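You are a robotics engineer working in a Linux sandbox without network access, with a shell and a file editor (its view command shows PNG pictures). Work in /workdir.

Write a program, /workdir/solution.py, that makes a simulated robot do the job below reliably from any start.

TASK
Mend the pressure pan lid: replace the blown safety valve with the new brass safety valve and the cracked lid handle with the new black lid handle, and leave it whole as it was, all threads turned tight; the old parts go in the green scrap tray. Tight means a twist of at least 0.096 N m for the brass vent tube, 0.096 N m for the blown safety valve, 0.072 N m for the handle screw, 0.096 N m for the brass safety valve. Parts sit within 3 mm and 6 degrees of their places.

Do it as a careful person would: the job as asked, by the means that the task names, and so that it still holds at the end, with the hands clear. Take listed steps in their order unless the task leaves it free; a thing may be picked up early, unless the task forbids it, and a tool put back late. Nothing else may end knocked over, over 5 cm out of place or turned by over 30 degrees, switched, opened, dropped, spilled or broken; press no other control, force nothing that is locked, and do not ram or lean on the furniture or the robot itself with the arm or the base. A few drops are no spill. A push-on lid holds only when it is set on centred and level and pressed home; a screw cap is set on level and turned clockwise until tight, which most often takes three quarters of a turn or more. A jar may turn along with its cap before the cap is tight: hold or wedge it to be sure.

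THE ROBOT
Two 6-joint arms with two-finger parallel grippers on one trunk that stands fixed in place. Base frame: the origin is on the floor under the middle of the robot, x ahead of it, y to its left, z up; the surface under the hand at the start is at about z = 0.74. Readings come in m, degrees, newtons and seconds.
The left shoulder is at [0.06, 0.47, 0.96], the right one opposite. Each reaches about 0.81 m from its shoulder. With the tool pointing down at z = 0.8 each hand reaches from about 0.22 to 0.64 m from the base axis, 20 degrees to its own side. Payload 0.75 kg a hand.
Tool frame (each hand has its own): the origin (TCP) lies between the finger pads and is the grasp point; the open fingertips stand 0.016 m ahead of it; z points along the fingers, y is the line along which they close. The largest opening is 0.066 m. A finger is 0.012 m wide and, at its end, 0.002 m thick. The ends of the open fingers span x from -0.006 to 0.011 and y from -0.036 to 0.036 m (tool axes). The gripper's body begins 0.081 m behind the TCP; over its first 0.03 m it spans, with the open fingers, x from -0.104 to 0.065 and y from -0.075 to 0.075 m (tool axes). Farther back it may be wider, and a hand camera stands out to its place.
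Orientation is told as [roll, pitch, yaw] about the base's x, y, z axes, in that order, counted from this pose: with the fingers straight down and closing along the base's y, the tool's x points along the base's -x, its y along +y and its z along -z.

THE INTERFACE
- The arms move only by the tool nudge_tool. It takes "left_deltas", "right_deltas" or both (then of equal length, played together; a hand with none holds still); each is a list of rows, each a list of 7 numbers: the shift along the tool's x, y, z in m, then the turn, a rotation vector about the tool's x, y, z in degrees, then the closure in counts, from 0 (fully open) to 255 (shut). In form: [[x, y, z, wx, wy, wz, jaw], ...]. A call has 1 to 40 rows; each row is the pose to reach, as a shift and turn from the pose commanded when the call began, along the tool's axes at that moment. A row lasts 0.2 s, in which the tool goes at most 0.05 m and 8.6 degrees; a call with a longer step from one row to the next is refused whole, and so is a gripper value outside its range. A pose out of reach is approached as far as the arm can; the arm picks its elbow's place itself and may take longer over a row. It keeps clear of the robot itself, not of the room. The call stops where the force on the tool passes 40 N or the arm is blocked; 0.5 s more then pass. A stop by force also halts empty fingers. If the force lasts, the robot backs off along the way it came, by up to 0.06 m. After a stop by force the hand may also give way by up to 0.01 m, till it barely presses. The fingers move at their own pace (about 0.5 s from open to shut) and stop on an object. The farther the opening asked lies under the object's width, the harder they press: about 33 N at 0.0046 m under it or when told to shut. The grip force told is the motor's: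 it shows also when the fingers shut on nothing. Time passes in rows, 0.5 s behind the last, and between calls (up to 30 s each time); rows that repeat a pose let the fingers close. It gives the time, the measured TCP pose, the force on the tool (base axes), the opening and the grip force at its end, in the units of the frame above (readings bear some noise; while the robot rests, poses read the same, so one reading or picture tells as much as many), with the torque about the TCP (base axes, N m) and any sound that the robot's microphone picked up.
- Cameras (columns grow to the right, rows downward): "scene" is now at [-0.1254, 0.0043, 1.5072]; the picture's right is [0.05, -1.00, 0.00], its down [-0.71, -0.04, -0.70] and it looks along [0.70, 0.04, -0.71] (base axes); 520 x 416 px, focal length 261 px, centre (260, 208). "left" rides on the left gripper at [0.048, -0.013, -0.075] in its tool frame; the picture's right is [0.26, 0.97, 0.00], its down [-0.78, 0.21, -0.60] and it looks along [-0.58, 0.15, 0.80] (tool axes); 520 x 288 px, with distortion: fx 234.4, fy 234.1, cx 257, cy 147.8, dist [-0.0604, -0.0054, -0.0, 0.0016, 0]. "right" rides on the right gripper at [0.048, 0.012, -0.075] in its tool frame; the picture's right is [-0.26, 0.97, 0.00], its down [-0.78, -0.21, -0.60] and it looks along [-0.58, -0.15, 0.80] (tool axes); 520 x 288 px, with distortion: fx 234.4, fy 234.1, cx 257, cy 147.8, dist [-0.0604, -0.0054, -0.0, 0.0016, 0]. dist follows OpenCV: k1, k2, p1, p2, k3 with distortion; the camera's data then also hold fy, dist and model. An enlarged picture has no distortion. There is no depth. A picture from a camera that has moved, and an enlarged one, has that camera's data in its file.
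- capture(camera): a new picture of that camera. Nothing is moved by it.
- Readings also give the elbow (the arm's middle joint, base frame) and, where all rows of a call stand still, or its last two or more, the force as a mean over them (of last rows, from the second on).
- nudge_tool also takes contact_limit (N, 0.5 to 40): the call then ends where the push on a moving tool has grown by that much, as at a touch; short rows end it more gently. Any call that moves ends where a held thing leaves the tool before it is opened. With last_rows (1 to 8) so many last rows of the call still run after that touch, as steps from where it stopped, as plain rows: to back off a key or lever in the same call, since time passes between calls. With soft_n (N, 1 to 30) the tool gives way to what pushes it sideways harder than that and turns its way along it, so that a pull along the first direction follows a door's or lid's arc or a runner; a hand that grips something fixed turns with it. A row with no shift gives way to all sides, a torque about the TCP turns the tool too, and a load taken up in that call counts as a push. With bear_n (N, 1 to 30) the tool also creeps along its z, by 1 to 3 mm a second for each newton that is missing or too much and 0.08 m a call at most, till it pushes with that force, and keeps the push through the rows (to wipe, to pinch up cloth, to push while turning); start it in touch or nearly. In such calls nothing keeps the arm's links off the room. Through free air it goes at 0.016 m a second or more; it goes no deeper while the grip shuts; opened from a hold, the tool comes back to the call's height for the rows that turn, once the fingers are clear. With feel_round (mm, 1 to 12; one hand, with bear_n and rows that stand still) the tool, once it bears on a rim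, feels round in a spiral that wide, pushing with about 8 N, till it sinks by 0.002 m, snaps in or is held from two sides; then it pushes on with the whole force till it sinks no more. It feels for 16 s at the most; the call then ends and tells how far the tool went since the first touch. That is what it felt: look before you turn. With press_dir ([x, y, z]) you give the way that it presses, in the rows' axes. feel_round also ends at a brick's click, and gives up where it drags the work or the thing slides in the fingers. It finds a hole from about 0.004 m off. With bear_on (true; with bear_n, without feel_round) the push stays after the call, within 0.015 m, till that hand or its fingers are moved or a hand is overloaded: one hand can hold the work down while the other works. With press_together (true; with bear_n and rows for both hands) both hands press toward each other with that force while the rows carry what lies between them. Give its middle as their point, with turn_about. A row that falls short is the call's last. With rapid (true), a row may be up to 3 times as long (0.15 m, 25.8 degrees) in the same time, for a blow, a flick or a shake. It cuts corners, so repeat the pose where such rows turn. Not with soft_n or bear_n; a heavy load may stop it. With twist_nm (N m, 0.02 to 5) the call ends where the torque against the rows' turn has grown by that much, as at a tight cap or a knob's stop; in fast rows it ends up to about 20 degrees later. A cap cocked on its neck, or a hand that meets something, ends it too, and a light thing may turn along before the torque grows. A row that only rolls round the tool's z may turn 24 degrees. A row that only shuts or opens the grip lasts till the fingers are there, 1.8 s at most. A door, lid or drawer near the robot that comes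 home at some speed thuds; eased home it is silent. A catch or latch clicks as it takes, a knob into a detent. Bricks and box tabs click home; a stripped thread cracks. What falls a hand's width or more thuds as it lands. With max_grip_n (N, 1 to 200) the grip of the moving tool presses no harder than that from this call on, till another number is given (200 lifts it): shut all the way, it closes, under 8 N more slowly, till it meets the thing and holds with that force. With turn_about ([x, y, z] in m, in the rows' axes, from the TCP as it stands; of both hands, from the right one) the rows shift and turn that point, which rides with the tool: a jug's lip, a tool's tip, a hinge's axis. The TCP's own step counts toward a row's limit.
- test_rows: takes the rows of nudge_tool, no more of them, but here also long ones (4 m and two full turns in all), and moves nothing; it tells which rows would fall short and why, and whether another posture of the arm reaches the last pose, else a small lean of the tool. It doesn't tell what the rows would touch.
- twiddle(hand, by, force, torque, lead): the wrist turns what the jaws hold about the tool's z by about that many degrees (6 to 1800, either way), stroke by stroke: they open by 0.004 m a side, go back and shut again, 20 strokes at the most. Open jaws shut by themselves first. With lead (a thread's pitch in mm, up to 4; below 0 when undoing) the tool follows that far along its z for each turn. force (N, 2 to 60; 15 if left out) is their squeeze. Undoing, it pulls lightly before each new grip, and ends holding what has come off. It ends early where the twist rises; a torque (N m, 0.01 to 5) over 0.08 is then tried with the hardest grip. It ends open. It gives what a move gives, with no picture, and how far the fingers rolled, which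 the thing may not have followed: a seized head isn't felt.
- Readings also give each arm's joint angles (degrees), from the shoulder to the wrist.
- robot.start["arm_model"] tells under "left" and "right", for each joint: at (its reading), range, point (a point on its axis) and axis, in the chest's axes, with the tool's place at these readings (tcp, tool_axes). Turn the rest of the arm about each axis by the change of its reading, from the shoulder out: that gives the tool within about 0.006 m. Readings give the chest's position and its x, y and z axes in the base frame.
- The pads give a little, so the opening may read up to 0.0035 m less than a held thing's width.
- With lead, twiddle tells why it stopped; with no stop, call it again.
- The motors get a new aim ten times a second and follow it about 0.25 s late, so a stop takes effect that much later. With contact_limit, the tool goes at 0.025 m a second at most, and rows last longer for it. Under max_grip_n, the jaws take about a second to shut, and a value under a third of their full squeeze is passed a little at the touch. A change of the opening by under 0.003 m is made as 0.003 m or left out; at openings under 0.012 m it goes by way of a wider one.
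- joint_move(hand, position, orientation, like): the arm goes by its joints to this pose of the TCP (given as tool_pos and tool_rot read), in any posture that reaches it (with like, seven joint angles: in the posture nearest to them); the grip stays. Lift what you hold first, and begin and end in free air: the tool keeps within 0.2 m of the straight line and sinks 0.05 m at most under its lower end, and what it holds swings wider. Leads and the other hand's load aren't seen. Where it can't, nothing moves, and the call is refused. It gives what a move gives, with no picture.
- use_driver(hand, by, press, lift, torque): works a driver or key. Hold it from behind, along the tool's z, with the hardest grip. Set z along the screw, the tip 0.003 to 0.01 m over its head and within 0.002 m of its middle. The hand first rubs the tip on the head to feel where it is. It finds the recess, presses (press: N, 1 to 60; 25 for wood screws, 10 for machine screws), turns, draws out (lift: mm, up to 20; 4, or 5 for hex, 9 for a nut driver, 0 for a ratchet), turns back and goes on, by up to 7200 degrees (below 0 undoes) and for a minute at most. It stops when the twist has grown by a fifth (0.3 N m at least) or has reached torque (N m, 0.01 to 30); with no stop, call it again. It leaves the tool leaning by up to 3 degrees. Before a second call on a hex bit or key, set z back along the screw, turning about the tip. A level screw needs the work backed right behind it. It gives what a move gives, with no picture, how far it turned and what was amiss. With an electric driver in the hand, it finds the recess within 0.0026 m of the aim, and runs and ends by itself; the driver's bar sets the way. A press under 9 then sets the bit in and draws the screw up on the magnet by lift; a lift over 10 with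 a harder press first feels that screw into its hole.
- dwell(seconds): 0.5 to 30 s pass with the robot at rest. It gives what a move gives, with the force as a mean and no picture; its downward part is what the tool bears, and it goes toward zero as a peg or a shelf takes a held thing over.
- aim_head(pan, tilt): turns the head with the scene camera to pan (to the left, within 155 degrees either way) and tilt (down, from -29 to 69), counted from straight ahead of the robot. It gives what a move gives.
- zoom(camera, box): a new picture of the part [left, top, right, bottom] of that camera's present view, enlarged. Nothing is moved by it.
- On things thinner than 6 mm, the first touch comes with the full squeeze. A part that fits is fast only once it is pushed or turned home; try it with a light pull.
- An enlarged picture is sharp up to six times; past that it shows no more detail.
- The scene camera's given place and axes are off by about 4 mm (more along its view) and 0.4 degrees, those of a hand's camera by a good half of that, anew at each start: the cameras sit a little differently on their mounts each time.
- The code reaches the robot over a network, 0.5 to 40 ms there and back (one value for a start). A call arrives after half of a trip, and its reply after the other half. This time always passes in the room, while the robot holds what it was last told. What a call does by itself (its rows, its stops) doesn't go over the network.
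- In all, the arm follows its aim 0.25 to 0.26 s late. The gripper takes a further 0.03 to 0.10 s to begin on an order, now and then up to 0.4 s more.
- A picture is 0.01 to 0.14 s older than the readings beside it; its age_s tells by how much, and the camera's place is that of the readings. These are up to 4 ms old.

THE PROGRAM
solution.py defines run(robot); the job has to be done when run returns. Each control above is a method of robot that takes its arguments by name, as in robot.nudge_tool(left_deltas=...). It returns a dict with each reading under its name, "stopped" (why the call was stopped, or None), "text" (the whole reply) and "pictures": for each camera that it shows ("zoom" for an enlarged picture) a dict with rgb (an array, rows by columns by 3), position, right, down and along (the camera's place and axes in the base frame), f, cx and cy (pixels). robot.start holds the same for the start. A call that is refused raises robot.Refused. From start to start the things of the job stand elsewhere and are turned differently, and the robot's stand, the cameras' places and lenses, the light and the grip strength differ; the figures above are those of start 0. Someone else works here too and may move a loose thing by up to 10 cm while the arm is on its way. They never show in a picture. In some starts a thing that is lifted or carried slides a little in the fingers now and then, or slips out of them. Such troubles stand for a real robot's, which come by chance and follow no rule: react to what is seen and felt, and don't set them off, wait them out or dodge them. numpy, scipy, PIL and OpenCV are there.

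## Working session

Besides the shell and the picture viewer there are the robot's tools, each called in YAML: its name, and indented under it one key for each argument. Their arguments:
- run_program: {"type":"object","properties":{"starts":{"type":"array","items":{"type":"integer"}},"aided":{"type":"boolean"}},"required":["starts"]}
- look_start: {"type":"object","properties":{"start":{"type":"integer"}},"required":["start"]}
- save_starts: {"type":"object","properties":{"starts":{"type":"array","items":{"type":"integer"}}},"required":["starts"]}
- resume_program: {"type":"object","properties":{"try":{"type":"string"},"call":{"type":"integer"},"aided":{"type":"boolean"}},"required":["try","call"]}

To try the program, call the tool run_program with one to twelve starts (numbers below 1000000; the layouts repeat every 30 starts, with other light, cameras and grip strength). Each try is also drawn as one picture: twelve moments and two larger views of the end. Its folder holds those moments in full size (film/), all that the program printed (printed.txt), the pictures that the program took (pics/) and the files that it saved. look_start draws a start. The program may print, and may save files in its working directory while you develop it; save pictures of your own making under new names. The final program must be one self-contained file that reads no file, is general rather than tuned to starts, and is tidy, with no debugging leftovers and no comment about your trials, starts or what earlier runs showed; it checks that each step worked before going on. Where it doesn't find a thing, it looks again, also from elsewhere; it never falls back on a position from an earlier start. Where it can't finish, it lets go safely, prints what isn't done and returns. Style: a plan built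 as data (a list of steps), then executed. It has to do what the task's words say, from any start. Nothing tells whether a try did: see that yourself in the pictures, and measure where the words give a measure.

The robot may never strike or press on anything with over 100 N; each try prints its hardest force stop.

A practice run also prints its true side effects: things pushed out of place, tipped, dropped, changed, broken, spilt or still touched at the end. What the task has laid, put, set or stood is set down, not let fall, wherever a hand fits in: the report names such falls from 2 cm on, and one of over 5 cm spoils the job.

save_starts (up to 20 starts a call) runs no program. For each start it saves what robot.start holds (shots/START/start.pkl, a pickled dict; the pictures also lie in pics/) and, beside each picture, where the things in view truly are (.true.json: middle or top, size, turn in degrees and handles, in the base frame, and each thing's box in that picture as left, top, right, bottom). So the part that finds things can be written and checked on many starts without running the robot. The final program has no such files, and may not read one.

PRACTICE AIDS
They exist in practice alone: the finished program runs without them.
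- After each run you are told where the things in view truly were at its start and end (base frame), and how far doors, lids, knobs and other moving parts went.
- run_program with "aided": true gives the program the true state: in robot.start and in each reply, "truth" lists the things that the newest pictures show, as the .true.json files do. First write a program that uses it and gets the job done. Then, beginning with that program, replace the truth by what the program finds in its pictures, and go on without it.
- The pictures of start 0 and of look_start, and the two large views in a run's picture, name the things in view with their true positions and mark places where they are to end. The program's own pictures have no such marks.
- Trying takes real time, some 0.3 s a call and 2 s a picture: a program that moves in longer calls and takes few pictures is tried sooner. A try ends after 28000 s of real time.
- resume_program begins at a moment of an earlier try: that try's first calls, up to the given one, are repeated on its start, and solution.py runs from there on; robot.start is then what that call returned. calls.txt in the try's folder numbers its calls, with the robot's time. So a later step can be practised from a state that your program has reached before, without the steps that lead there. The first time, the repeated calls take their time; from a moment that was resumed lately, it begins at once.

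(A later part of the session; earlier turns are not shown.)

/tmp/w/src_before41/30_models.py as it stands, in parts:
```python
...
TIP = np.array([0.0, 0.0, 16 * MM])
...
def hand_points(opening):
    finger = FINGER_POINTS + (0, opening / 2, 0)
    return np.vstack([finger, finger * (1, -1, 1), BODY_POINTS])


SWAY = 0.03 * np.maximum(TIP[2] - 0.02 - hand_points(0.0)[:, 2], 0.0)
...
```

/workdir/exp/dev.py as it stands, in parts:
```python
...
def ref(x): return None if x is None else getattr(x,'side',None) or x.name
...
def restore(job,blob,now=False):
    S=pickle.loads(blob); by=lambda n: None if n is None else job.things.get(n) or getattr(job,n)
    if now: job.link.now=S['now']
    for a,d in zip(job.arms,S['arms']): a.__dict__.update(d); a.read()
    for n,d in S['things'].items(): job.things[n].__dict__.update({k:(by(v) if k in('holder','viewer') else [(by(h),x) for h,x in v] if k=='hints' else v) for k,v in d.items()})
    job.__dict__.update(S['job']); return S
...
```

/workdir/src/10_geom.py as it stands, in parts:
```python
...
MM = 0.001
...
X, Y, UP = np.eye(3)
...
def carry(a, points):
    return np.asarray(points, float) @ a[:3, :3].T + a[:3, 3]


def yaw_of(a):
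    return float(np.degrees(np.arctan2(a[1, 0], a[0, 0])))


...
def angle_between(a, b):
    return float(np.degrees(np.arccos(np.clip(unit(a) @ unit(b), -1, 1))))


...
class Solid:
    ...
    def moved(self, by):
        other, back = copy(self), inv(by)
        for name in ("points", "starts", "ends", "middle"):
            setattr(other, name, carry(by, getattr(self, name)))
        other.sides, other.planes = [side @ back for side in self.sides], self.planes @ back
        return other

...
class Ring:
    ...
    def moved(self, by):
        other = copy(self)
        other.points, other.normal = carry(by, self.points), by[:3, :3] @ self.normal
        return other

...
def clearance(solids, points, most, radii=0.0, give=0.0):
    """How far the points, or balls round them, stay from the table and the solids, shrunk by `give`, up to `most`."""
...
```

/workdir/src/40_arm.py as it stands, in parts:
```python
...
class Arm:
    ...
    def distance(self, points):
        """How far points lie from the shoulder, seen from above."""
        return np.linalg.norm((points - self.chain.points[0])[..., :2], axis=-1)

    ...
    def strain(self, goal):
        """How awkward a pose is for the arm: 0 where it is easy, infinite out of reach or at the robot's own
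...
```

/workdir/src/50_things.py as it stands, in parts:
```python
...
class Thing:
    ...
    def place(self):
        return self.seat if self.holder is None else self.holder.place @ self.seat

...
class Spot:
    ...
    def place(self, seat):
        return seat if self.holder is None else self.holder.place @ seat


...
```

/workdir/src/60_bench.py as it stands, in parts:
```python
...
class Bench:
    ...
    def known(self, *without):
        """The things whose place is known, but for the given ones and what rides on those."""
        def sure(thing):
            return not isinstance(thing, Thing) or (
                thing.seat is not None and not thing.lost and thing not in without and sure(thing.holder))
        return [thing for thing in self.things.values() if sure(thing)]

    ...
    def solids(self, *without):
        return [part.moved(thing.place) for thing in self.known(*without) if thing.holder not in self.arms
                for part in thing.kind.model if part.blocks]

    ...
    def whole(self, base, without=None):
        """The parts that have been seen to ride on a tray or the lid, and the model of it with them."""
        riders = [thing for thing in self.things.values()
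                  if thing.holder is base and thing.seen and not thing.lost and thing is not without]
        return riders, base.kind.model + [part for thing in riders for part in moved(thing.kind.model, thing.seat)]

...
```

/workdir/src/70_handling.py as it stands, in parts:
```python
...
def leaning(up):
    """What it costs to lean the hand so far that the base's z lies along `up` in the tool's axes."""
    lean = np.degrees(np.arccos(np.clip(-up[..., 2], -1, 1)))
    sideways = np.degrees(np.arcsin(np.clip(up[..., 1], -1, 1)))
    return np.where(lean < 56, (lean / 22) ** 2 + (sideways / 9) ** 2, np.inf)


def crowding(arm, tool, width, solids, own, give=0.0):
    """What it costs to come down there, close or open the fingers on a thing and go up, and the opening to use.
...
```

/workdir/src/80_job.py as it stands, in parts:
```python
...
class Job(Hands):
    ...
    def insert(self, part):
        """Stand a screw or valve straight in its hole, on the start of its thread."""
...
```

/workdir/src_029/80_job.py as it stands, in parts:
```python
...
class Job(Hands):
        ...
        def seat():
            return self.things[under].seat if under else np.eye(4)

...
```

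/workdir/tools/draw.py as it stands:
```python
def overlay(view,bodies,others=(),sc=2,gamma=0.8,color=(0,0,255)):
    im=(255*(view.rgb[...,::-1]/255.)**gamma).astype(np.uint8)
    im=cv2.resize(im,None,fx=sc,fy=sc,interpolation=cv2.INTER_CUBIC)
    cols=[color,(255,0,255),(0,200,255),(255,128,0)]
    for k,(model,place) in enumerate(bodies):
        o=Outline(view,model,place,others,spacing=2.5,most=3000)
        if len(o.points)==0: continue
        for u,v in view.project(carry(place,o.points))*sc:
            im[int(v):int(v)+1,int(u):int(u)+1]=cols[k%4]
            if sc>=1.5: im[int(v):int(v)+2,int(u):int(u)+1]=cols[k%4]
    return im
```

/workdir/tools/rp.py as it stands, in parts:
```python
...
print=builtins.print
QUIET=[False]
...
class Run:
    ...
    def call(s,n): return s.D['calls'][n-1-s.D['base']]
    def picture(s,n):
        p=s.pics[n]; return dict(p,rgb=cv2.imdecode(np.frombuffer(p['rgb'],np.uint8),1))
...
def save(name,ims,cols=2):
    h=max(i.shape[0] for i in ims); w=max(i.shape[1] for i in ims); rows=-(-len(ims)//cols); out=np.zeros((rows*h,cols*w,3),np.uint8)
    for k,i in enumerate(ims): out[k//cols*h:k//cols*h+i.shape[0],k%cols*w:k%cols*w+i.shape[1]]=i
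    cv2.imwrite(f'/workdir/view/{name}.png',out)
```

```bash
cd /workdir && for r in 040_start97:1007 039_start94:1242 040_start69:1372 040_start61:1093 040_start72:1457 041_start102:1299 041_start103:1593; do f=runs/${r%:*}/log.txt; n=$(grep -n "PLUGGED" $f | awk -F'[:# ]+' -v t=${r#*:} '{d=$2-t; if(d<0)d=-d; if(d<8){print $1; exit}}'); echo "== $r"; sed -n "$((n-32)),$((n+1))p" $f | grep "plumb\|sunk\|sink\|bear" | sed -e 's/holes.*//' -e 's/xyz \[[^]]*\]//' | cut -c7- | tr -s ' ' | tr '\n' ';' | fold -w 220; echo; done
```

```text
== 040_start97:1007
 sink 1 left 0.2 F [-3.9 5.8 1.3]; sunk to 10.2 aside [-0.5 1.5] ; sink 2 left 1.1 F [-2.4 3.2 2.4]; sunk to 8.6 aside [-0.1 0.9] ; plumb off 0.3 F [-4.2 9. 2. ]; sink 2 left 3.5 F [-4.1 5.9 4.4]; sunk to 3.0 aside [-0. 
1.1] ; plumb off -1.4 F [-0.7 -1.3 -4.6]; plumb off -1.2 F [ 6.7 -11.9 -4.4]; plumb off -0.9 F [ 3.1 -5.2 -4.8]; sink 2 left 3.3 F [-5.9 10.4 1.4]; sunk to 2.8 aside [ 1.1 -0.3] ; plumb off 3.3 F [ 5.5 -10.8 -2.9]; sink 
2 left 3.4 F [-5.7 8.1 4.2]; sunk to 2.9 aside [ 1.9 -0.8] ; plumb off -0.1 F [ 1.3 -4. -2.2]; sink 2 left 3.3 F [-5. 8.8 4. ]; sunk to 2.8 aside [-1.4 -1.3] ; plumb off 0.5 F [ 5.6 -10.8 -3. ]; sink 2 left 3.3 F [-1.5 4
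. 5.4]; sunk to 2.8 aside [-2.1 -0.4] ; plumb off -0.4 F [ 4.1 -6. -3.6]; sink 2 left 3.3 F [ 2. -4.3 9.3]; sunk to 2.8 aside [ 0.8 -0.1] ; bear 2 F [ 2.7 -4.9 1.8];
== 039_start94:1242
 sink 1 left -0.5 F [-2.4 3.6 2. ]; sunk to 7.0 aside [0.2 1.3] ; plumb off 0.1 F [-2.2 2.8 2.7]; sink 2 left 2.7 F [-0.7 1.7 6.6]; sunk to 2.2 aside [-0.1 -1. ] ; plumb off -1.4 F [ 8.4 -11.1 -3.4]; plumb off -0.3 F [ 8
.4 -11. -3.7]; sink 2 left 2.6 F [-1.1 1.7 6.2]; sunk to 2.1 aside [-0.7 0.7] ; plumb off -2.6 F [ 5.4 -7.4 -6.1]; plumb off -2.7 F [ 1.6 -2.7 -3.8]; plumb off -2.5 F [ 6.8 -9.7 -4.7]; sink 2 left 2.7 F [-2.6 3. 7.9]; su
nk to 2.2 aside [ 1.9 -0.9] ; plumb off 0.3 F [ 7.6 -11.2 -3.4]; sink 2 left 2.7 F [-5.4 9.8 4.4]; sunk to 2.2 aside [-1.4 0.7] ; plumb off -1.9 F [ 3.7 -7.5 -3.8]; plumb off -0.1 F [ 5.6 -9. -2.3]; sink 2 left 2.6 F [-1
.9 3. 7.8]; sunk to 2.1 aside [ 2.3 -2.5] ; plumb off -2.8 F [ 3.1 -4.7 -3.3]; plumb off -1.3 F [ 5.4 -7.6 -4.4]; plumb off -0.7 F [ 5.7 -8.1 -4.7]; sink 2 left 2.6 F [0.2 0.8 4.8]; sunk to 2.1 aside [-0.2 -1.2] ; bear 2
 F [ 2.5 -3.3 1.2];
== 040_start69:1372
 plumb off -0.4 F [ 6.4 -8.5 -3.1]; sink 1 left -1.0 F [-4.9 5.9 1.2]; sunk to 9.0 aside [-1.2 0.9] ; sink 1 left 0.2 F [-0.7 -0.2 2.8]; sunk to 7.7 aside [0.1 1. ] ; plumb off 0.3 F [-0.5 0.9 2.5]; sink 2 left 3.6 F [-1
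.9 1.2 6.7]; sunk to 3.1 aside [ 1.4 -1.7] ; plumb off -1.5 F [ 1. -0.9 -5.7]; plumb off -0.4 F [ 7.2 -9. -3.1]; sink 2 left 3.5 F [-4.6 5.3 7.1]; sunk to 3.0 aside [ 1.6 -0.7] ; plumb off -1.9 F [ 1. -1.4 -4.2]; plumb o
ff -1.0 F [ 8.1 -8.7 -3.6]; plumb off -0.7 F [ 6.6 -6.4 -2.4]; sink 2 left 3.4 F [-5.2 5.8 4.6]; sunk to 2.9 aside [1.1 0.1] ; plumb off -0.6 F [ 5.2 -6.4 -4.4]; sink 2 left 1.2 F [ 1. -1.3 6.1]; sunk to 0.7 aside [-0.8 
1.1] ; bear 2 F [ 1.8 -2.7 1.1];
== 040_start61:1093
 sink 2 left -0.4 F [-3.3 4.8 2.1]; sunk to 9.6 aside [-1.4 1. ] ; sink 2 left 1.3 F [-0.7 1.6 2.5]; sunk to 8.8 aside [0.8 0.5] ; plumb off 0.4 F [-1.2 0.7 2.7]; sink 2 left 2.0 F [-1.8 2.1 3.2]; sunk to 1.5 aside [-0.4
 0. ] ; plumb off -3.1 F [ 2.1 -2.3 -4.8]; plumb off -1.3 F [ 6.1 -7.8 -3.4]; plumb off -0.5 F [ 6.6 -7.2 -4.2]; sink 2 left 2.7 F [-1.5 2.5 6.3]; sunk to 2.2 aside [ 0.9 -1.1] ; plumb off -2.5 F [ 1. -2.2 -4.9]; plumb o
ff -2.1 F [ 1.4 -2.1 -5.6]; plumb off -1.6 F [ 7.5 -9. -4.5]; sink 2 left 2.8 F [-3. 2.8 6.8]; sunk to 2.3 aside [1. 0.5] ; plumb off -0.7 F [ 7.5 -7.5 -2.7]; sink 2 left 0.3 F [ 1.2 -1.5 3.9]; sunk to -0.2 aside [-1.2 1
.3] ; bear 2 F [ 1.6 -2.3 1.3];
== 040_start72:1457
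 sunk to 9.8 aside [ 0.5 -0.3] ; plumb off 0.3 F [ 7.6 -9.3 -3.7]; sink 2 left 0.6 F [-2.5 1.9 2.6]; sunk to 10.6 aside [-0.5 0.3] ; sink 1 left -0.0 F [-2.2 2.3 2.5]; sunk to 7.5 aside [ 1.5 -0.7] ; plumb off -2.0 F [-6
.7 6.4 1.4]; sink 2 left 2.1 F [-4.7 5.3 0.4]; sunk to 1.6 aside [-0.9 -0.2] ; plumb off 0.2 F [ 8.4 -9.9 -2.7]; sink 2 left 3.5 F [-3.1 3.3 6.2]; sunk to 3.0 aside [-0.8 0.9] ; plumb off -2.0 F [ 5.5 -5.4 -4.5]; plumb o
ff -2.0 F [ 9.6 -11.7 -3.1]; plumb off 0.5 F [-1.4 3.1 -3.4]; sink 2 left 3.0 F [ 0.5 -0.7 5.8]; sunk to 2.5 aside [1.1 0.3] ; plumb off -2.2 F [ 4.9 -6.4 -3.4]; plumb off -0.9 F [ 10.2 -11.4 -3.2]; sink 2 left 0.8 F [ 4
. -4.7 8.9]; sunk to 0.3 aside [-1.9 0.9] ; bear 2 F [-0.8 0.4 1.5];
== 041_start102:1299
 sink 2 left 0.0 F [-3.2 4.3 2.1]; sunk to 7.5 aside [-0.1 0.8] ; plumb off 0.4 F [-2.3 1.6 2.7]; sink 2 left 2.1 F [-3.9 4.2 1.8]; sunk to 1.6 aside [-0.1 -1. ] ; plumb off -1.6 F [ 3.9 -4.7 -4.1]; plumb off -0.7 F [ 0.
7 -1.9 -3.6]; sink 2 left 2.1 F [ 0.3 -1.7 5.8]; sunk to 1.6 aside [-0.6 0.3] ; plumb off -0.8 F [ 7.6 -10.5 -3.5]; sink 2 left 2.0 F [-2.5 1.4 4.8]; sunk to 1.5 aside [0.1 0.4] ; plumb off -2.6 F [ 4. -5.8 -5.5]; plumb 
off -2.0 F [-0.3 0.9 -4.5]; plumb off -1.8 F [ 2.4 -4.6 -4.6]; sink 2 left 2.2 F [-4.9 6.9 4. ]; sunk to 1.7 aside [-0.5 1.3] ; plumb off -3.0 F [ 3.7 -4.5 -4.9]; plumb off -0.8 F [ 6.4 -8.1 -4.1]; sink 2 left 2.0 F [0.1
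 0.1 6.2]; sunk to 1.5 aside [ 1. -0.4] ; plumb off -3.4 F [ 4. -4.9 -4.3]; plumb off -0.9 F [ 5.9 -6.6 -4. ]; sink 2 left 1.9 F [0.9 0. 4.9]; sunk to 1.4 aside [0.2 1.2] ; bear 2 F [ 2.8 -3.6 1.6];
== 041_start103:1593
 sunk to 9.5 aside [-1.7 1.3] ; sink 2 left 1.0 F [0. 0.2 0.7]; sunk to 8.5 aside [-0.4 0.2] ; plumb off 1.4 F [0.8 0.9 3.4]; sink 2 left 3.0 F [-3.4 4.9 8. ]; sunk to 2.5 aside [ 1.7 -0.3] ; plumb off -1.9 F [ 3.5 -4.8 
-4.3]; plumb off -1.3 F [ 3.5 -4.6 -5.2]; plumb off -1.1 F [ 3.5 -4.1 -4.5]; sink 2 left 2.2 F [-1.7 1.6 7.6]; sunk to 1.7 aside [-0.3 -0.2] ; plumb off -1.3 F [ 4.3 -6.8 -5. ]; plumb off -0.5 F [ 5.7 -9.4 -3.8]; sink 2 
left 2.1 F [-3.5 5.9 3. ]; sunk to 1.6 aside [1.2 0.1] ; plumb off -0.3 F [ 1.1 -2. -5.1]; sink 2 left 2.4 F [-2.9 6.1 4.2]; sunk to 1.9 aside [-1. 0.2] ; plumb off -2.7 F [ 3.4 -4.1 -4.7]; plumb off 0.2 F [ 2.1 -4.3 -4.
1]; sink 2 left 2.0 F [-1.3 2.8 2.4]; sunk to 1.5 aside [ 0.6 -1.1] ; plumb off -0.7 F [ 4.6 -6.5 -4.8]; sink 2 left 2.6 F [-1. 1.3 3.3]; sunk to 2.1 aside [-1.3 2. ] ; bear 2 F [ 2.5 -3.7 -0.5];
```

```bash
cd /workdir && ls runs/041_start103 runs/041_start103/film | head -40; cat > /tmp/w/c4.py <<'E'
import sys; sys.path.insert(0,'/workdir/tools')
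from rp import *
R=Run('041_start103')
print(R.call(1595)['reply'].get('text','')[:1500])
for n in (1535,1597,1598):
    t=R.call(n)['reply'].get('truth')
    print(n,[(x['name'],x.get('centre') or x.get('middle')) for x in t] if t else None)
E
python3 /tmp/w/c4.py | cut -c1-1500; tail -5 runs/041_start103/calls.txt
```

```text
runs/041_start103:
calls.pkl
calls.txt
film
film.png
log.txt
pics
pics.pkl
printed.txt
solution.py

runs/041_start103/film:
00_0s.png
01_64s.png
02_115s.png
03_252s.png
04_399s.png
05_733s.png
06_891s.png
07_1246s.png
08_1481s.png
09_1984s.png
10_2215s.png
11_2467s.png

1535 [('pressure pan lid', [0.387, 0.101, 0.76]), ('black lid handle', [0.309, -0.005, 0.769]), ('steel hand guard', [0.335, 0.029, 0.801]), ('small whistle weight', [0.394, 0.111, 0.802]), ('handle screw', [0.342, 0.043, 0.806]), ('blown safety valve', [0.401, -0.209, 0.753]), ('cracked lid handle', [0.445, -0.239, 0.759]), ('scrap tray', None), ('green scrap tray', [0.449, -0.248, 0.755]), ('cross screwdriver', [0.451, 0.359, 0.759]), ('repair tray', [0.454, 0.419, 0.76]), ('pan lid leaflet', [0.772, 0.102, 0.873])]
1597 [('pressure pan lid', [0.38, 0.084, 0.76]), ('black lid handle', [-0.143, 0.761, 0.015]), ('steel hand guard', [0.531, 0.017, 0.751]), ('brass vent tube', [0.388, 0.092, 0.787]), ('small whistle weight', [0.388, 0.092, 0.802]), ('brass safety valve', [0.356, 0.059, 0.779]), ('handle screw', [0.365, -0.111, 0.743]), ('blown safety valve', [0.401, -0.21, 0.753]), ('cracked lid handle', [0.445, -0.239, 0.759]), ('scrap tray', None), ('green scrap tray', [0.449, -0.249, 0.755]), ('cross screwdriver', [0.451, 0.359, 0.759]), ('repair tray', [0.454, 0.419, 0.76]), ('pan lid leaflet', [0.772, 0.102, 0.873])]
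1598 [('pressure pan lid', [0.38, 0.084, 0.76]), ('black lid handle', [-0.143, 0.761, 0.015]), ('steel hand guard', [0.531, 0.017, 0.751]), ('small whistle weight', [0.388, 0.092, 0.802]), ('brass safety valve', [0.356, 0.059, 0.779]), ('handle screw', [0.365, -0.111, 0.743]), ('blown safety valve', [0.401, -0.21, 0.753]), ('cracked lid handle', [0.445, -0.239, 0.759]), ('scrap tray', None), ('green scrap tray', [0.449, -0.249, 0.755]), ('cross screwdriver', [0.451, 0.359, 0.759]), ('repair tray', [0.454, 0.419, 0.76]), ('pan lid leaflet', [0.772, 0.102, 0.873])]
1601 2463.3 s nudge_tool
1602 2464.1 s nudge_tool
1603 2467.4 s nudge_tool
1604 2467.4 s zoom
1605 2467.5 s zoom
```

```bash
cd /workdir && cat /tmp/w/ed.py; cat /tmp/w/n1.py /tmp/w/n5.py; grep -n ">>>" runs/041_start91/log.txt | head; n=$(grep -n "no hand finds" runs/041_start91/log.txt | head -1 | cut -d: -f1); sed -n "$((n-22)),$((n+3))p" runs/041_start91/log.txt | cut -c1-220
```

```text
def edit(p,*pairs):
    p='/workdir/'+p; s=open(p).read()
    for a,b in pairs:
        assert s.count(a)==1,(p,a,s.count(a))
        s=s.replace(a,b)
    open(p,'w').write(s)
def cut(p,a,b,new):
    p='/workdir/'+p; s=open(p).read(); assert s.count(a)==1,(a,s.count(a)); i=s.index(a); j=s.index(b,i) if b else len(s); open(p,'w').write(s[:i]+new+s[j:])
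import sys; sys.path.insert(0,'/workdir/tools')
from rp import *
R=Run(sys.argv[1]); key=sys.argv[2]; job=R.job; restore(job,R.D['states'][key],True)
t=job.things[sys.argv[3]]; arm=job.left
print('place',t.place[:3,3]*1e3,'up',t.place[:3,2].round(2),'low',(carry(t.place,t.kind.points)[:,2].min()-TABLE)*1e3,'holder',ref(t.holder))
spot=Spot(job.lid,[shift(0,0,t.kind.thread.length)@t.post.seat@spin(h) for h in range(0,360,30)],3*MM) if t.post else Spot(job.lid,[np.eye(4)])
stops=job.stopovers(t,{arm},spot); memo={}
for s in stops:
    c=job.choose(arm,t,t.place,s,memo); p=s.place(s.seats[0]); o=job.choose(arm,t,p,spot,memo)
    print(ref(s.holder),(p[:3,3]*1e3).round(),'up',p[:3,2].round(2),'first %.1f'%c.cost,'onward %.1f'%o.cost)
import sys; sys.path.insert(0,'/workdir/tools')
from rp import *
R=Run('040_start73'); job=R.job; restore(job,R.D['states']['t2618'],True); QUIET[0]=True
t=job.things['guard']; arm=job.left
rows=[]
for g in t.kind.grips:
    T=t.place@g.tool; l=leaning(T[2,:3])
    if l<20:
        pts=carry(T,hand_points(g.width+6*MM))
        cs={o.name:clearance([p.moved(o.place) for p in o.kind.model if p.blocks],pts,0.02,SWAY)*1e3 for o in job.known() if o.holder not in job.arms}
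        k=min(cs,key=cs.get); rows.append((-round(cs[k],1),k,round(float(l+g.cost),1),g.width,(carry(g.tool,TIP)*1e3).round(1),g.tool[:3,2].round(2),round(arm.strain(T),1)))
for r in sorted(rows,key=lambda r:r[0])[:24]: print(r)
1:#0 >>> inject [('guard', 7), ('guard', 7), ('cracked handle', 8), ('new handle', 14), ('guard', 15)]
17:#28 >>> Setback in 'find the things': the repair tray is not where it was
384:#463 >>> Setback in 'stand the inner screw in the rack': no hand finds a way to take the inner screw there
615:#826 >>> Setback in 'stand the inner screw in the rack': no hand finds a way to take the inner screw there
657:#873 >>> Setback in 'stand the inner screw in the rack': the inner screw is not where it was
860:#1139 >>> Setback in 'stand the inner screw in the rack': no hand finds a way to take the inner screw there
906:#1181 >>> halted; real 5701
#447   sight l lid 0.88 n842 w0 [-0.2  0.1 -0.   0.  -0.  -0.1] offs [ 1.  -0.2  0.8 -6.2 -0.5  2.7] at 467 140 y-134.4 TRUE 457 120 760 y-137 t0 3.6s
#447   refit l inner screw 0.86 n223 w0 moved [-0.  -0.   0.1 -0.1  0.2  0. ] on lid [85.9  0.  57.1] y-166 t0 TRUE 402 68 790 y-68 t0
#448     plumb off 1.4 F [-0.5  0.8  2.5]
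#449     line_up 1 [ 0.5 -0.4 -2.   1.7 -0.8 -0.1]
#451   sight l lid 0.87 n837 w0 [ 0.1  0.1  0.2  0.  -0.   0. ] offs [ 1.  -0.2  0.8 -6.2 -0.6  2.7] at 467 140 y-134.4 TRUE 457 120 760 y-137 t0 5.2s
#451   refit l inner screw 0.86 n222 w0 moved [ 0.1 -0.1 -0.2 -0.1  0.2 -0. ] on lid [86.  -0.1 56.8] y-166 t0 TRUE 402 68 790 y-68 t0
#452     plumb off 1.7 F [-2.1  2.9  2.6]
#452     line_up 0 [-0.1  0.3 -1.7  1.9 -0.6 -0.1]
#454   sight l lid 0.88 n841 w0 [ 0.   0.  -0.1 -0.  -0.  -0. ] offs [ 1.  -0.2  0.8 -6.2 -0.5  2.7] at 467 140 y-134.4 TRUE 457 120 760 y-137 t0 5.3s
#454   refit l inner screw 0.85 n222 w0 moved [-0.   0.   0.1  0.   0.1  0. ] on lid [85.9 -0.  56.9] y-166 t0 TRUE 402 68 790 y-68 t0
#455     plumb off 1.3 F [-3.8  3.7  1.8]
#455     line_up 0 [ 0.   0.1 -1.3  1.8 -0.7 -0.1]
#457   sight l lid 0.88 n839 w0 [-0.1  0.1  0.   0.  -0.   0. ] offs [ 1.  -0.2  0.8 -6.2 -0.6  2.7] at 467 140 y-134.4 TRUE 457 120 760 y-137 t0 6.4s
#457   refit l inner screw 0.86 n223 w0 moved [-0.  -0.   0.1  0.1  0.1 -0. ] on lid [85.9 -0.1 57. ] y-166 t0 TRUE 402 68 790 y-68 t0
#457   engage 19 rise 5.0 wound -193 tip [ 1.4  0.  56. ]
#458     strokes 5 19 -19.0 xyz [406.2  76.3 795.2] F [-4.3  4.4  0.9] op 7.8 T -0.06 real 2351
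#459     strokes 2 38 0 xyz [406.5  75.9 794.7] F [-2.4  2.7  2.4] op 7.8 T -0.01 real 2366
#460     grip l 0.013 12.9 0.0
#461     roll 19.2 {} q -90.2 T -0.018 op 12.9
#462     grip l 0.013 12.9 0.1
#463     plumb off -1.3 F [ 5.8 -6.8 -3.2]
#463 STEP 4 stand the inner screw in the rack t 822.1 real 2373
#463 >>> Setback in 'stand the inner screw in the rack': no hand finds a way to take the inner screw there
#464     bear 0 xyz [407.3  77.1 816.7] F [ 0.7 -0.3  0.7]
#465     grip l None 12.9 0.0
#466     plumb off -1.2 F [ 8.5 -8.5 -2.6]
```

```bash
cd /workdir && cat > /tmp/w/n6.py <<'E'
import sys; sys.path.insert(0,'/workdir/tools')
from rp import *
R=Run(sys.argv[1]); job=R.job; print(list(R.D['states'])); restore(job,R.D['states'][sys.argv[2]],True); QUIET[0]=True
t=job.things[sys.argv[3]]; t.lost=False
for o in job.known(): print(o.name,ref(o.holder),(o.seat[:3,3]*1e3).round(1),round(yaw_of(o.seat),1),'t%.0f'%angle_between(o.place[:3,2],UP))
for arm in job.arms:
  rows=[]
  if arm.distance(t.focus)>0.72: continue
  own=moved([p for p in job.whole(t)[1] if p.blocks],t.place); solids=job.solids(t)
  for g in t.kind.grips:
    T=t.place@g.tool; l=leaning(T[2,:3])
    if l+g.cost<24:
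        pts=carry(T,hand_points(g.width+2.5*MM))
        cs={o.name:clearance([p.moved(o.place) for p in o.kind.model if p.blocks],pts,0.02,SWAY)*1e3 for o in job.known() if o.holder not in job.arms}
        cs['table']=clearance([],pts,0.02,SWAY)*1e3
        me=cs.pop(t.name)
        k=min(cs,key=cs.get); rows.append((-round(min(cs[k],5 if me>0.2 else -9),1),round(float(l+g.cost),1),k,round(me,1),g,T))
  print(arm.side,len(rows))
  for r in sorted(rows,key=lambda r:r[:2])[:10]:
    g,T=r[4:]; print(' ',r[:4],g.width,(carry(g.tool,TIP)*1e3).round(1),'strain',round(arm.strain(T),1),'crowd',[np.round(crowding(arm,T,g.width,solids,own,gv)[0],1) for gv in (0,0.0015,0.003,0.0045)])
E
python3 /tmp/w/n6.py 041_start91 t463 'inner screw'; sed -n 1,50p runs/041_start91/log.txt | cut -c1-200
```

```text
[0, 't28', 1, 2, 3, 4, 't463', 't826', 't873', 't1139', 'end']
lid None [466.8 140.  740.6] -134.4 t0
repair tray None [473.9 384.4 738.9] 8.5 t0
scrap tray None [ 475.  -237.2  740. ] 3.2 t0
cracked handle lid [0.5 2.7 0. ] -1.6 t0
guard lid [-0.4  2.2 -0. ] -1.5 t0
inner screw lid [86.   0.  56.8] 99.8 t0
outer screw lid [110.    0.   56.8] -31.4 t0
blown valve lid [46.   0.  36.4] 0.0 t0
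new handle repair tray [-104.9   19.3  -22. ] -12.1 t6
screwdriver repair tray [  0.  -62.5   4. ] 0.0 t0
new valve None [525.4 559.8 748.7] 47.6 t5
left 1440
  (np.float64(-4.3), 1.4, 'guard', np.float64(2.0)) 0.009000000000000001 [ 0.  -5.  -0.5] strain 0.1 crowd [np.float64(0.1), np.float64(0.1), np.float64(0.1), np.float64(0.1)]
  (np.float64(-4.3), 1.4, 'cracked handle', np.float64(2.0)) 0.009000000000000001 [ 2.5 -4.3 -0.5] strain 0.1 crowd [np.float64(0.5), np.float64(0.1), np.float64(0.1), np.float64(0.1)]
  (np.float64(-4.3), 1.4, 'guard', np.float64(2.0)) 0.009000000000000001 [-2.5 -4.3 -0.5] strain 0.2 crowd [np.float64(0.2), np.float64(0.2), np.float64(0.2), np.float64(0.2)]
  (np.float64(-4.1), 0.8, 'guard', np.float64(3.0)) 0.009000000000000001 [ 0.  -2.8 -0.7] strain 0.1 crowd [np.float64(0.1), np.float64(0.1), np.float64(0.1), np.float64(0.1)]
  (np.float64(-4.1), 0.8, 'guard', np.float64(3.0)) 0.009000000000000001 [ 0.   2.8 -0.7] strain 0.2 crowd [np.float64(0.2), np.float64(0.2), np.float64(0.2), np.float64(0.2)]
  (np.float64(-4.1), 0.8, 'guard', np.float64(3.0)) 0.009000000000000001 [ 1.4  2.4 -0.7] strain 0.1 crowd [np.float64(0.2), np.float64(0.1), np.float64(0.1), np.float64(0.1)]
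  (np.float64(-4.1), 0.8, 'guard', np.float64(3.0)) 0.009000000000000001 [-1.4 -2.4 -0.7] strain 0.2 crowd [np.float64(0.3), np.float64(0.2), np.float64(0.2), np.float64(0.2)]
  (np.float64(-3.9), 1.4, 'cracked handle', np.float64(2.0)) 0.009000000000000001 [-4.3 -2.5 -0.5] strain 0.3 crowd [np.float64(1.0), np.float64(0.4), np.float64(0.3), np.float64(0.3)]
  (np.float64(-3.9), 1.5, 'guard', np.float64(1.9)) 0.009000000000000001 [ 0.  -5.2  0.2] strain 0.1 crowd [np.float64(0.1), np.float64(0.1), np.float64(0.1), np.float64(0.1)]
  (np.float64(-3.9), 1.5, 'guard', np.float64(1.9)) 0.009000000000000001 [0.  5.2 0.2] strain 0.3 crowd [np.float64(0.3), np.float64(0.3), np.float64(0.3), np.float64(0.3)]
right 1440
  (np.float64(-4.3), 1.4, 'guard', np.float64(2.0)) 0.009000000000000001 [ 0.  -5.  -0.5] strain inf crowd [np.float64(inf), np.float64(inf), np.float64(inf), np.float64(inf)]
  (np.float64(-4.3), 1.4, 'cracked handle', np.float64(2.0)) 0.009000000000000001 [ 2.5 -4.3 -0.5] strain inf crowd [np.float64(inf), np.float64(inf), np.float64(inf), np.float64(inf)]
  (np.float64(-4.3), 1.4, 'guard', np.float64(2.0)) 0.009000000000000001 [-2.5 -4.3 -0.5] strain inf crowd [np.float64(inf), np.float64(inf), np.float64(inf), np.float64(inf)]
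  (np.float64(-4.1), 0.8, 'guard', np.float64(3.0)) 0.009000000000000001 [ 0.  -2.8 -0.7] strain inf crowd [np.float64(inf), np.float64(inf), np.float64(inf), np.float64(inf)]
  (np.float64(-4.1), 0.8, 'guard', np.float64(3.0)) 0.009000000000000001 [ 0.   2.8 -0.7] strain inf crowd [np.float64(inf), np.float64(inf), np.float64(inf), np.float64(inf)]
  (np.float64(-4.1), 0.8, 'guard', np.float64(3.0)) 0.009000000000000001 [ 1.4  2.4 -0.7] strain inf crowd [np.float64(inf), np.float64(inf), np.float64(inf), np.float64(inf)]
  (np.float64(-4.1), 0.8, 'guard', np.float64(3.0)) 0.009000000000000001 [-1.4 -2.4 -0.7] strain inf crowd [np.float64(inf), np.float64(inf), np.float64(inf), np.float64(inf)]
  (np.float64(-3.9), 1.4, 'cracked handle', np.float64(2.0)) 0.009000000000000001 [-4.3 -2.5 -0.5] strain inf crowd [np.float64(inf), np.float64(inf), np.float64(inf), np.float64(inf)]
  (np.float64(-3.9), 1.5, 'guard', np.float64(1.9)) 0.009000000000000001 [ 0.  -5.2  0.2] strain inf crowd [np.float64(inf), np.float64(inf), np.float64(inf), np.float64(inf)]
  (np.float64(-3.9), 1.5, 'guard', np.float64(1.9)) 0.009000000000000001 [0.  5.2 0.2] strain inf crowd [np.float64(inf), np.float64(inf), np.float64(inf), np.float64(inf)]
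#0 >>> inject [('guard', 7), ('guard', 7), ('cracked handle', 8), ('new handle', 14), ('guard', 15)]
#0 STEP 0 find the things t 0.0 real 0
#1     grip l 0.014 13.8 0.1
#3     grip l 0.05 49.8 0.0
#5 calibrated left [ 47.4 -13.2 -72.3]
#6     grip r 0.014 14.7 0.1
#8     grip r 0.05 49.8 0.0
#10 calibrated right [ 49.9  12.2 -76.6]
#12    travel l 2 to [ 279.9  549.8 1064. ] miss [ 1.5 -1.   0.2  0.9  0.3  0. ]
#14    travel r 2 to [ 279.9 -550.  1064. ] miss [-1.   0.7 -2.1 -0.7  0.9 -0. ]
#17 located lid [494.8  98.4 740. ] y-119.3 [71. 71. 71. 70.] TRUE 484 82 760 y-119 t0
#20 located repair tray [487.3 388.  740. ] y6.9 [83. 83. 84. 83.] TRUE 479 379 760 y-83 t0
#23 located scrap tray [ 475.  -237.2  740. ] y3.2 [91. 91. 91. 91.] 
#25 edges [[1000.0, 0.0, -686.0], [0.0, -1000.0, -423.0], [-1000.0, 0.0, 298.0], [-9.0, 1000.0, -627.0]]
#26    travel l 1 to [437.7 382.  849. ] miss [ 2.9 -6.2  2.2 -0.6 -0.9 -0.5]
#28   sight l repair tray 0.32 n905 w0 [ 0.  0. -0.  0.  0.  0.] offs [0. 0. 0. 0. 0. 0.] at 487 388 y6.9 TRUE 479 379 760 y-83 t0 9.4s
#28 >>> Setback in 'find the things': the repair tray is not where it was
#30    travel l 1 to [ 279.9  549.8 1064. ] miss [-0.3  1.7 -0.7  0.1  1.   0.1]
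#36 located repair tray [486.5 387.7 740. ] y7.0 [63. 63. 65. 61. 61. 60. 59. 55. 26. 28. 28. 28. 29. 25. 30. 29.] TRUE 479 379 760 y-83 t0
#36 SEARCH new handle [([513.0, 370.0, 760.0], 8)]
#37    travel l 1 to [446.4 449.1 882. ] miss [ 4.4 -0.3  2.6 -0.1 -0.8  0.1]
#39   sight l repair tray 0.53 n308 w0 [-10.2 -22.9  -3.8  -2.1  -0.1   3.4] offs [-0.6 -0.2 -0.5 -2.3  1.2 -0.5] at 480 381 y9.4 TRUE 479 379 760 y-83 t0 5.2s
#39   refit l new handle 0.35 n319 w1 moved [0. 0. 0. 0. 0. 0.] on repair tray [-144.4   65.9    4. ] y0 t0 TRUE 513 370 760 y-9 t8
#39   is_at new handle repair tray False
#40    travel l 1 to [ 279.9  549.8 1064. ] miss [1.8 1.1 0.9 0.3 0.4 0.2]
#48   guesses 43 [437.6 440.6] 1.16@538,380 0.83@488,391 0.81@581,395
#48   guesses 44 [437.6 129.6] 0.99@412,-21 0.75@282,129 0.74@282,76
#48   guesses 45 [437.6 751.5] 0.88@555,859 0.75@578,906 0.68@504,698
#48   guesses 46 [748.5 440.6] 0.73@602,386 0.56@622,586 0.51@695,591
#48   guesses 47 [748.5 129.6] 0.54@894,280 0.52@835,270 0.49@792,265
#48   guesses 48 [748.5 751.5] 0.73@595,899 0.60@593,848 0.57@641,906
#49    travel l 1 to [538.7 380.8 886. ] miss [ 2.7 -2.5  1.6 -0.3 -0.4 -0.1]
#50   sight l repair tray 0.81 n184 w0 [-0.6 -3.4  0.7 -0.1  0.  -1.2] offs [-1.  -0.3 -0.2 -2.4  1.   0.3] at 480 381 y9.3 TRUE 479 379 760 y-83 t0 0.6s
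#52    travel l 1 to [515.  376.8 884.1] miss [-1.  -0.8  0.8 -0.2 -0.2  0.1]
#53   sight l repair tray 0.57 n304 w1 [-7.7  3.  -1.6 -0.7  0.1 -0.9] offs [-0.4 -0.  -0.9 -3.2  1.6  1. ] at 473 383 y8.2 TRUE 479 379 760 y-83 t0 2.0s
#54  identify new handle [538.7 380.8 752.1] 0.77 [508.5 379.5 753.5] t5 TRUE [([513.0, 370.0, 760.0], 8)]
#54 FOUND new handle repair tray [508.5 379.5 753.5] t5
#54 STEP 0 find the things t 89.2 real 251
#55    travel l 1 to [ 279.9  549.8 1064. ] miss [ 2.7  1.8 -2.2  0.3  1.  -0.1]
#57 edges [[1000.0, 0.0, -674.0], [0.0, -1000.0, -423.0], [-1000.0, 0.0, 296.0], [-9.0, 1000.0, -628.0]]
#58    travel l 1 to [423.6 375.6 818. ] miss [ 2.7 -1.4  2.  -0.3 -0.1 -0.2]
#60   sight l repair tray 0.49 n836 w0 [ 6.6  4.5  0.7 -0.3  0.1  1.5] offs [ 0.7 -0.5  0.  -3.6  1.1  1.1] at 474 384 y8.5 TRUE 479 379 760 y-83 t0 2.1s
#60 SEARCH new valve [([530.0, 556.0, 749.0], 0)]
#62    travel l 1 to [ 279.9  549.8 1064. ] miss [1.7 0.9 0.5 0.6 0.3 0.1]
#73   guesses 65 [424.5 377. ] 0.69@472,320 0.68@477,310 0.61@384,313
#73   guesses 66 [424.5 577. ] 0.44@525,560 0.40@416,479 0.39@525,578
#73   guesses 67 [624.5 377. ] 0.51@638,306 0.49@618,362 0.41@524,318
#73   guesses 68 [224.5 377. ] 0.59@282,412 0.59@283,374 0.58@282,362
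#73   guesses 69 [424.5 177. ] 0.45@485,97 0.38@388,271 0.37@479,101
#73   guesses 70 [624.5 577. ] 1.34@538,567 0.85@549,576 0.54@527,566
```

```bash
cd /workdir && cat > /tmp/w/c5.py <<'E'
import sys; sys.path.insert(0,'/workdir/tools')
from rp import *
R=Run('041_start91')
ims=[R.picture(k)['rgb'][...,::-1] for k in (19,27,43,51,54,59)]
ims=[cv2.resize(i,(520,int(i.shape[0]*520/i.shape[1])))[:416] for i in ims]
save('pv',ims,2)
E
python3 /tmp/w/c5.py || (grep -n "zoom\|capture" runs/041_start91/calls.txt | head -50 | tr '\n' ' '); grep -l "SEARCH new handle" runs/03[6-9]_*/log.txt runs/04*/log.txt | while read f; do grep -m1 "SEARCH new handle" $f | sed "s|^|$f |"; done
```

```text
runs/039_start75/log.txt #535 SEARCH new handle [([482.0, 728.0, 773.0], 0)]
runs/040_start72/log.txt #877 SEARCH new handle [([475.0, 229.0, 765.0], 22)]
runs/041_start101/log.txt #1174 SEARCH new handle [([564.0, 25.0, 755.0], 90)]
runs/041_start103/log.txt #1153 SEARCH new handle [([478.0, 256.0, 759.0], 6)]
runs/041_start104/log.txt #1107 SEARCH new handle [([487.0, 241.0, 765.0], 2)]
runs/041_start91/log.txt #36 SEARCH new handle [([513.0, 370.0, 760.0], 8)]
runs/041_start92/log.txt #969 SEARCH new handle [([451.0, 168.0, 783.0], 90)]
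```

View /workdir/view/pv.png

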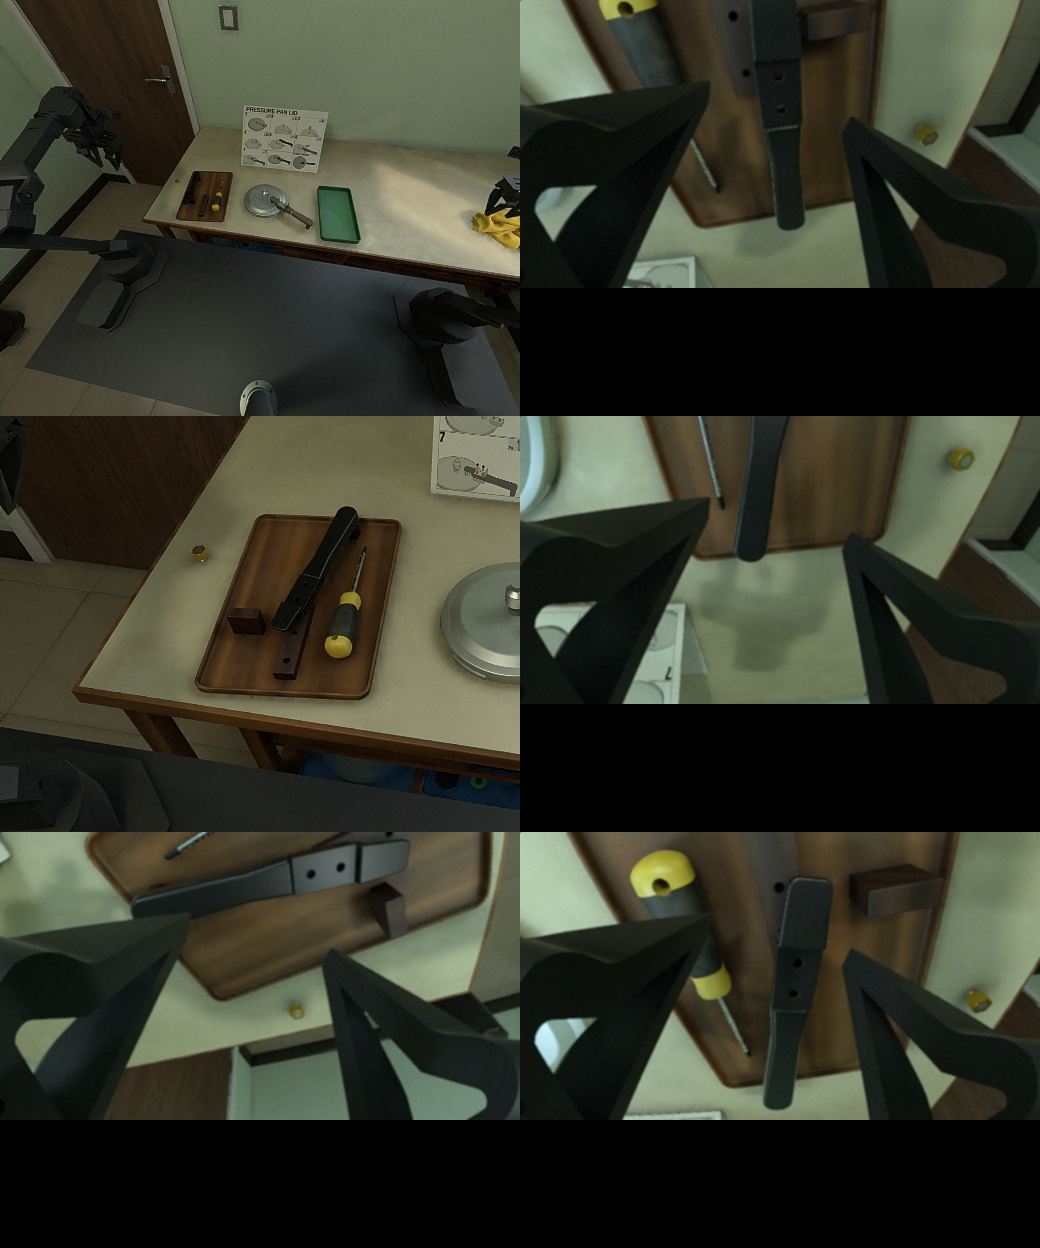

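```bash
cd /workdir && n=$(grep -n ">>> Setback" runs/041_start98/log.txt | head -1 | cut -d: -f1); sed -n "$((n-30)),$((n+16))p" runs/041_start98/log.txt | cut -c1-220; grep -n ">>>\|FOUND" runs/041_start98/log.txt | cut -c1-200
```

```text
#394   sight l lid 0.87 n571 w0 [ 0.1 -1.3 -0.  -0.   0.  -0.3] offs [ 0.1 -0.3  0.4 -0.2 -1.2 -0.1] at 400 218 y-61.4 TRUE 403 208 760 y-62 t0 1.4s
#394   refit l outer screw 0.90 n205 w0 moved [ 0.1 -0.1  0.4  0.1  0.3  0. ] on lid [110.1  -0.1  57.2] y-50 t0 TRUE 450 121 790 y44 t0
#395     plumb off -2.1 F [ 3.2 -2.9 -5. ]
#399     line_up 4 [-0.1  0.3  1.7  0.5  0.5 -0.2]
#401   sight l lid 0.86 n510 w0 [ 0.1 -0.  -0.1 -0.   0.  -0. ] offs [ 0.1 -0.3  0.4 -0.2 -1.2 -0. ] at 400 218 y-61.4 TRUE 403 208 760 y-62 t0 1.7s
#401   refit l outer screw 0.91 n203 w0 moved [-0.   0.1 -0.   0.   0.1  0. ] on lid [110.1  -0.1  57.2] y-50 t0 TRUE 450 121 790 y44 t0
#402     plumb off -1.3 F [ 6.4 -5.7 -3.9]
#409     line_up 7 [-0.6  0.1  0.7  0.5  0.7 -0.2]
#411   sight l lid 0.88 n510 w0 [-0.2 -0.1  0.  -0.   0.  -0. ] offs [ 0.1 -0.3  0.4 -0.2 -1.2 -0. ] at 400 218 y-61.4 TRUE 403 208 760 y-62 t0 0.9s
#411   refit l outer screw 0.86 n205 w0 moved [ 0.  -0.   0.1  0.1  0.1  0. ] on lid [110.1  -0.1  57.2] y-50 t0 TRUE 450 121 790 y44 t0
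#411   engage 19 rise 5.2 wound -309 tip [ 0.8  0.6 55.3]
#412     strokes 4 19 -19.0 xyz [455.  120.9 796.3] F [ 3.5 -2.9  0.5] op 7.9 T -0.09 real 2023
#413     grip l 0.013 13.0 0.1
#414     roll 19.1 {} q -22.8 T -0.033 op 13.0
#415     grip l 0.013 13.0 0.0
#416     plumb off -2.3 F [ 3.9 -3.1 -4.6]
#416 STEP 6 stand the outer screw in the rack t 769.3 real 2036
#416  TAKE left outer screw cost 3.3 lean 8 open 23 tip [ 0.  -3.1 -0.3] q [41. 40. 79.  2. 55. -9.]
#419    travel l 3 to [454.8 119.  832.3] miss [ 1.8 -0.9  0.4 -0.3 -0.1  0.1]
#421   sight l lid 0.79 n927 w0 [ 0.4  1.8 -0.4  0.   0.   0.1] offs [ 0.1 -0.3  0.4 -0.2 -1.2 -0. ] at 402 218 y-61.3 TRUE 404 208 760 y-61 t0 1.8s
#421   refit l outer screw 0.85 n222 w0 moved [-0.1  0.4  0.1 -0.3  0.3  0.1] on lid [110.    0.4  56.9] y101 t0 TRUE 452 122 790 y-175 t0
#426     settle 4 [ 0.7 -0.6 -0.1 -0.2  0.  -0.3]
#428   sight l lid 0.85 n896 w0 [ 0.2 -0.2  0.1  0.  -0.   0. ] offs [ 0.1 -0.3  0.4 -0.2 -1.2 -0. ] at 402 218 y-61.3 TRUE 404 208 760 y-61 t0 1.2s
#428   refit l outer screw 0.86 n222 w0 moved [-0.2 -0.1  0.1 -0.2  0.   0. ] on lid [109.8   0.4  57. ] y101 t0 TRUE 452 122 790 y-175 t0
#430     line_up 2 [  0.6  -0.6 -10.4  -0.3   0.2   0.2]
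#431     plumb off 3.7 F [-0.4  0.9  2.5]
#435     line_up 4 [-1.2  1.6 -6.8  0.1  0.5  0.2]
#437     sink 2 left 5.2 xyz [458.5 117.7 802.1] F [-6.3  4.8  7.4]
#438     grip l 0.0 7.0 33.0
#439 STOPPED stopped in row 3 (left hand): the held thing left the tool; the commanded pose is now the measured one
#439 >>> Setback in 'stand the outer screw in the rack': the left arm stopped: stopped in row 3 (left hand): the held thing left the tool; the commanded pose is now the measured one
#440     bear 0 xyz [457.8 119.3 805.1] F [-0.7  0.7 -2.1]
#441     plumb off -2.1 F [ 2.  -2.4 -5. ]
#442     grip l 0.0 0.0 25.4
#442   SET DOWN outer screw 3 None True
#443     bear 0 xyz [456.4 120.2 814.8] F [ 6.8 -5.6 -0.9]
#444     grip l 0.014 14.0 0.1
#445     plumb off -1.4 F [ 6.1 -5.6 -4. ]
#445 SEARCH outer screw [([378.0, 499.0, 755.0], 0), ([451.0, 121.0, 790.0], 0)]
#447    travel l 2 to [454.7 121.9 853.3] miss [ 0.3 -1.4  0.3 -0.1  0.  -0.2]
#449   sight l lid 0.44 n1209 w0 [ 0.4 -0.1  0.5 -0.  -0.   0. ] offs [ 0.1 -0.3  0.4 -0.2 -1.2 -0. ] at 402 218 y-61.2 TRUE 404 208 760 y-61 t0 3.4s
#449   refit l outer screw 0.87 n232 w0 moved [-0.2 -0.3 -0.1  0.3  0.4 -0. ] on lid [109.6   0.   56.9] y101 t0 TRUE 451 121 790 y180 t0
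#449   is_at outer screw lid False
#452    travel l 2 to [ 280.1  549.9 1064. ] miss [ 0.2 -1.1 -0.8  0.3  0.4  0.5]
#463   guesses 455 [453.3 124.1] 1.09@419,116 1.07@439,113 1.06@428,119
#463   guesses 456 [253.3 124.1] 0.97@300,184 0.91@328,139 0.89@315,149
#463   guesses 457 [453.3 -75.9] 0.83@489,1 0.82@501,1 0.81@491,22
1:#0 >>> inject [('guard', 7), ('cracked handle', 8), ('new valve', 11), ('guard', 15)]
42:#46 FOUND new valve repair tray [466.8 424.4 759.9] t133
374:#439 >>> Setback in 'stand the outer screw in the rack': the left arm stopped: stopped in row 3 (left hand): the held thing left the tool; the commanded pose is now the measured one
747:#981 FOUND outer screw repair tray [536.1 453.  752.8] t153
848:#1006 >>> Setback in 'stand the outer screw in the rack': no hand finds a way to take the outer screw there
882:#1045 FOUND outer screw repair tray [553.1 452.3 748.3] t134
983:#1049 >>> Setback in 'stand the outer screw in the rack': no hand finds a way to take the outer screw there
1072:#1154 FOUND outer screw repair tray [539.8 452.9 749.7] t179
1173:#1166 >>> Setback in 'stand the outer screw in the rack': no hand finds a way to take the outer screw there
1274:#1286 >>> halted; real 5704
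```

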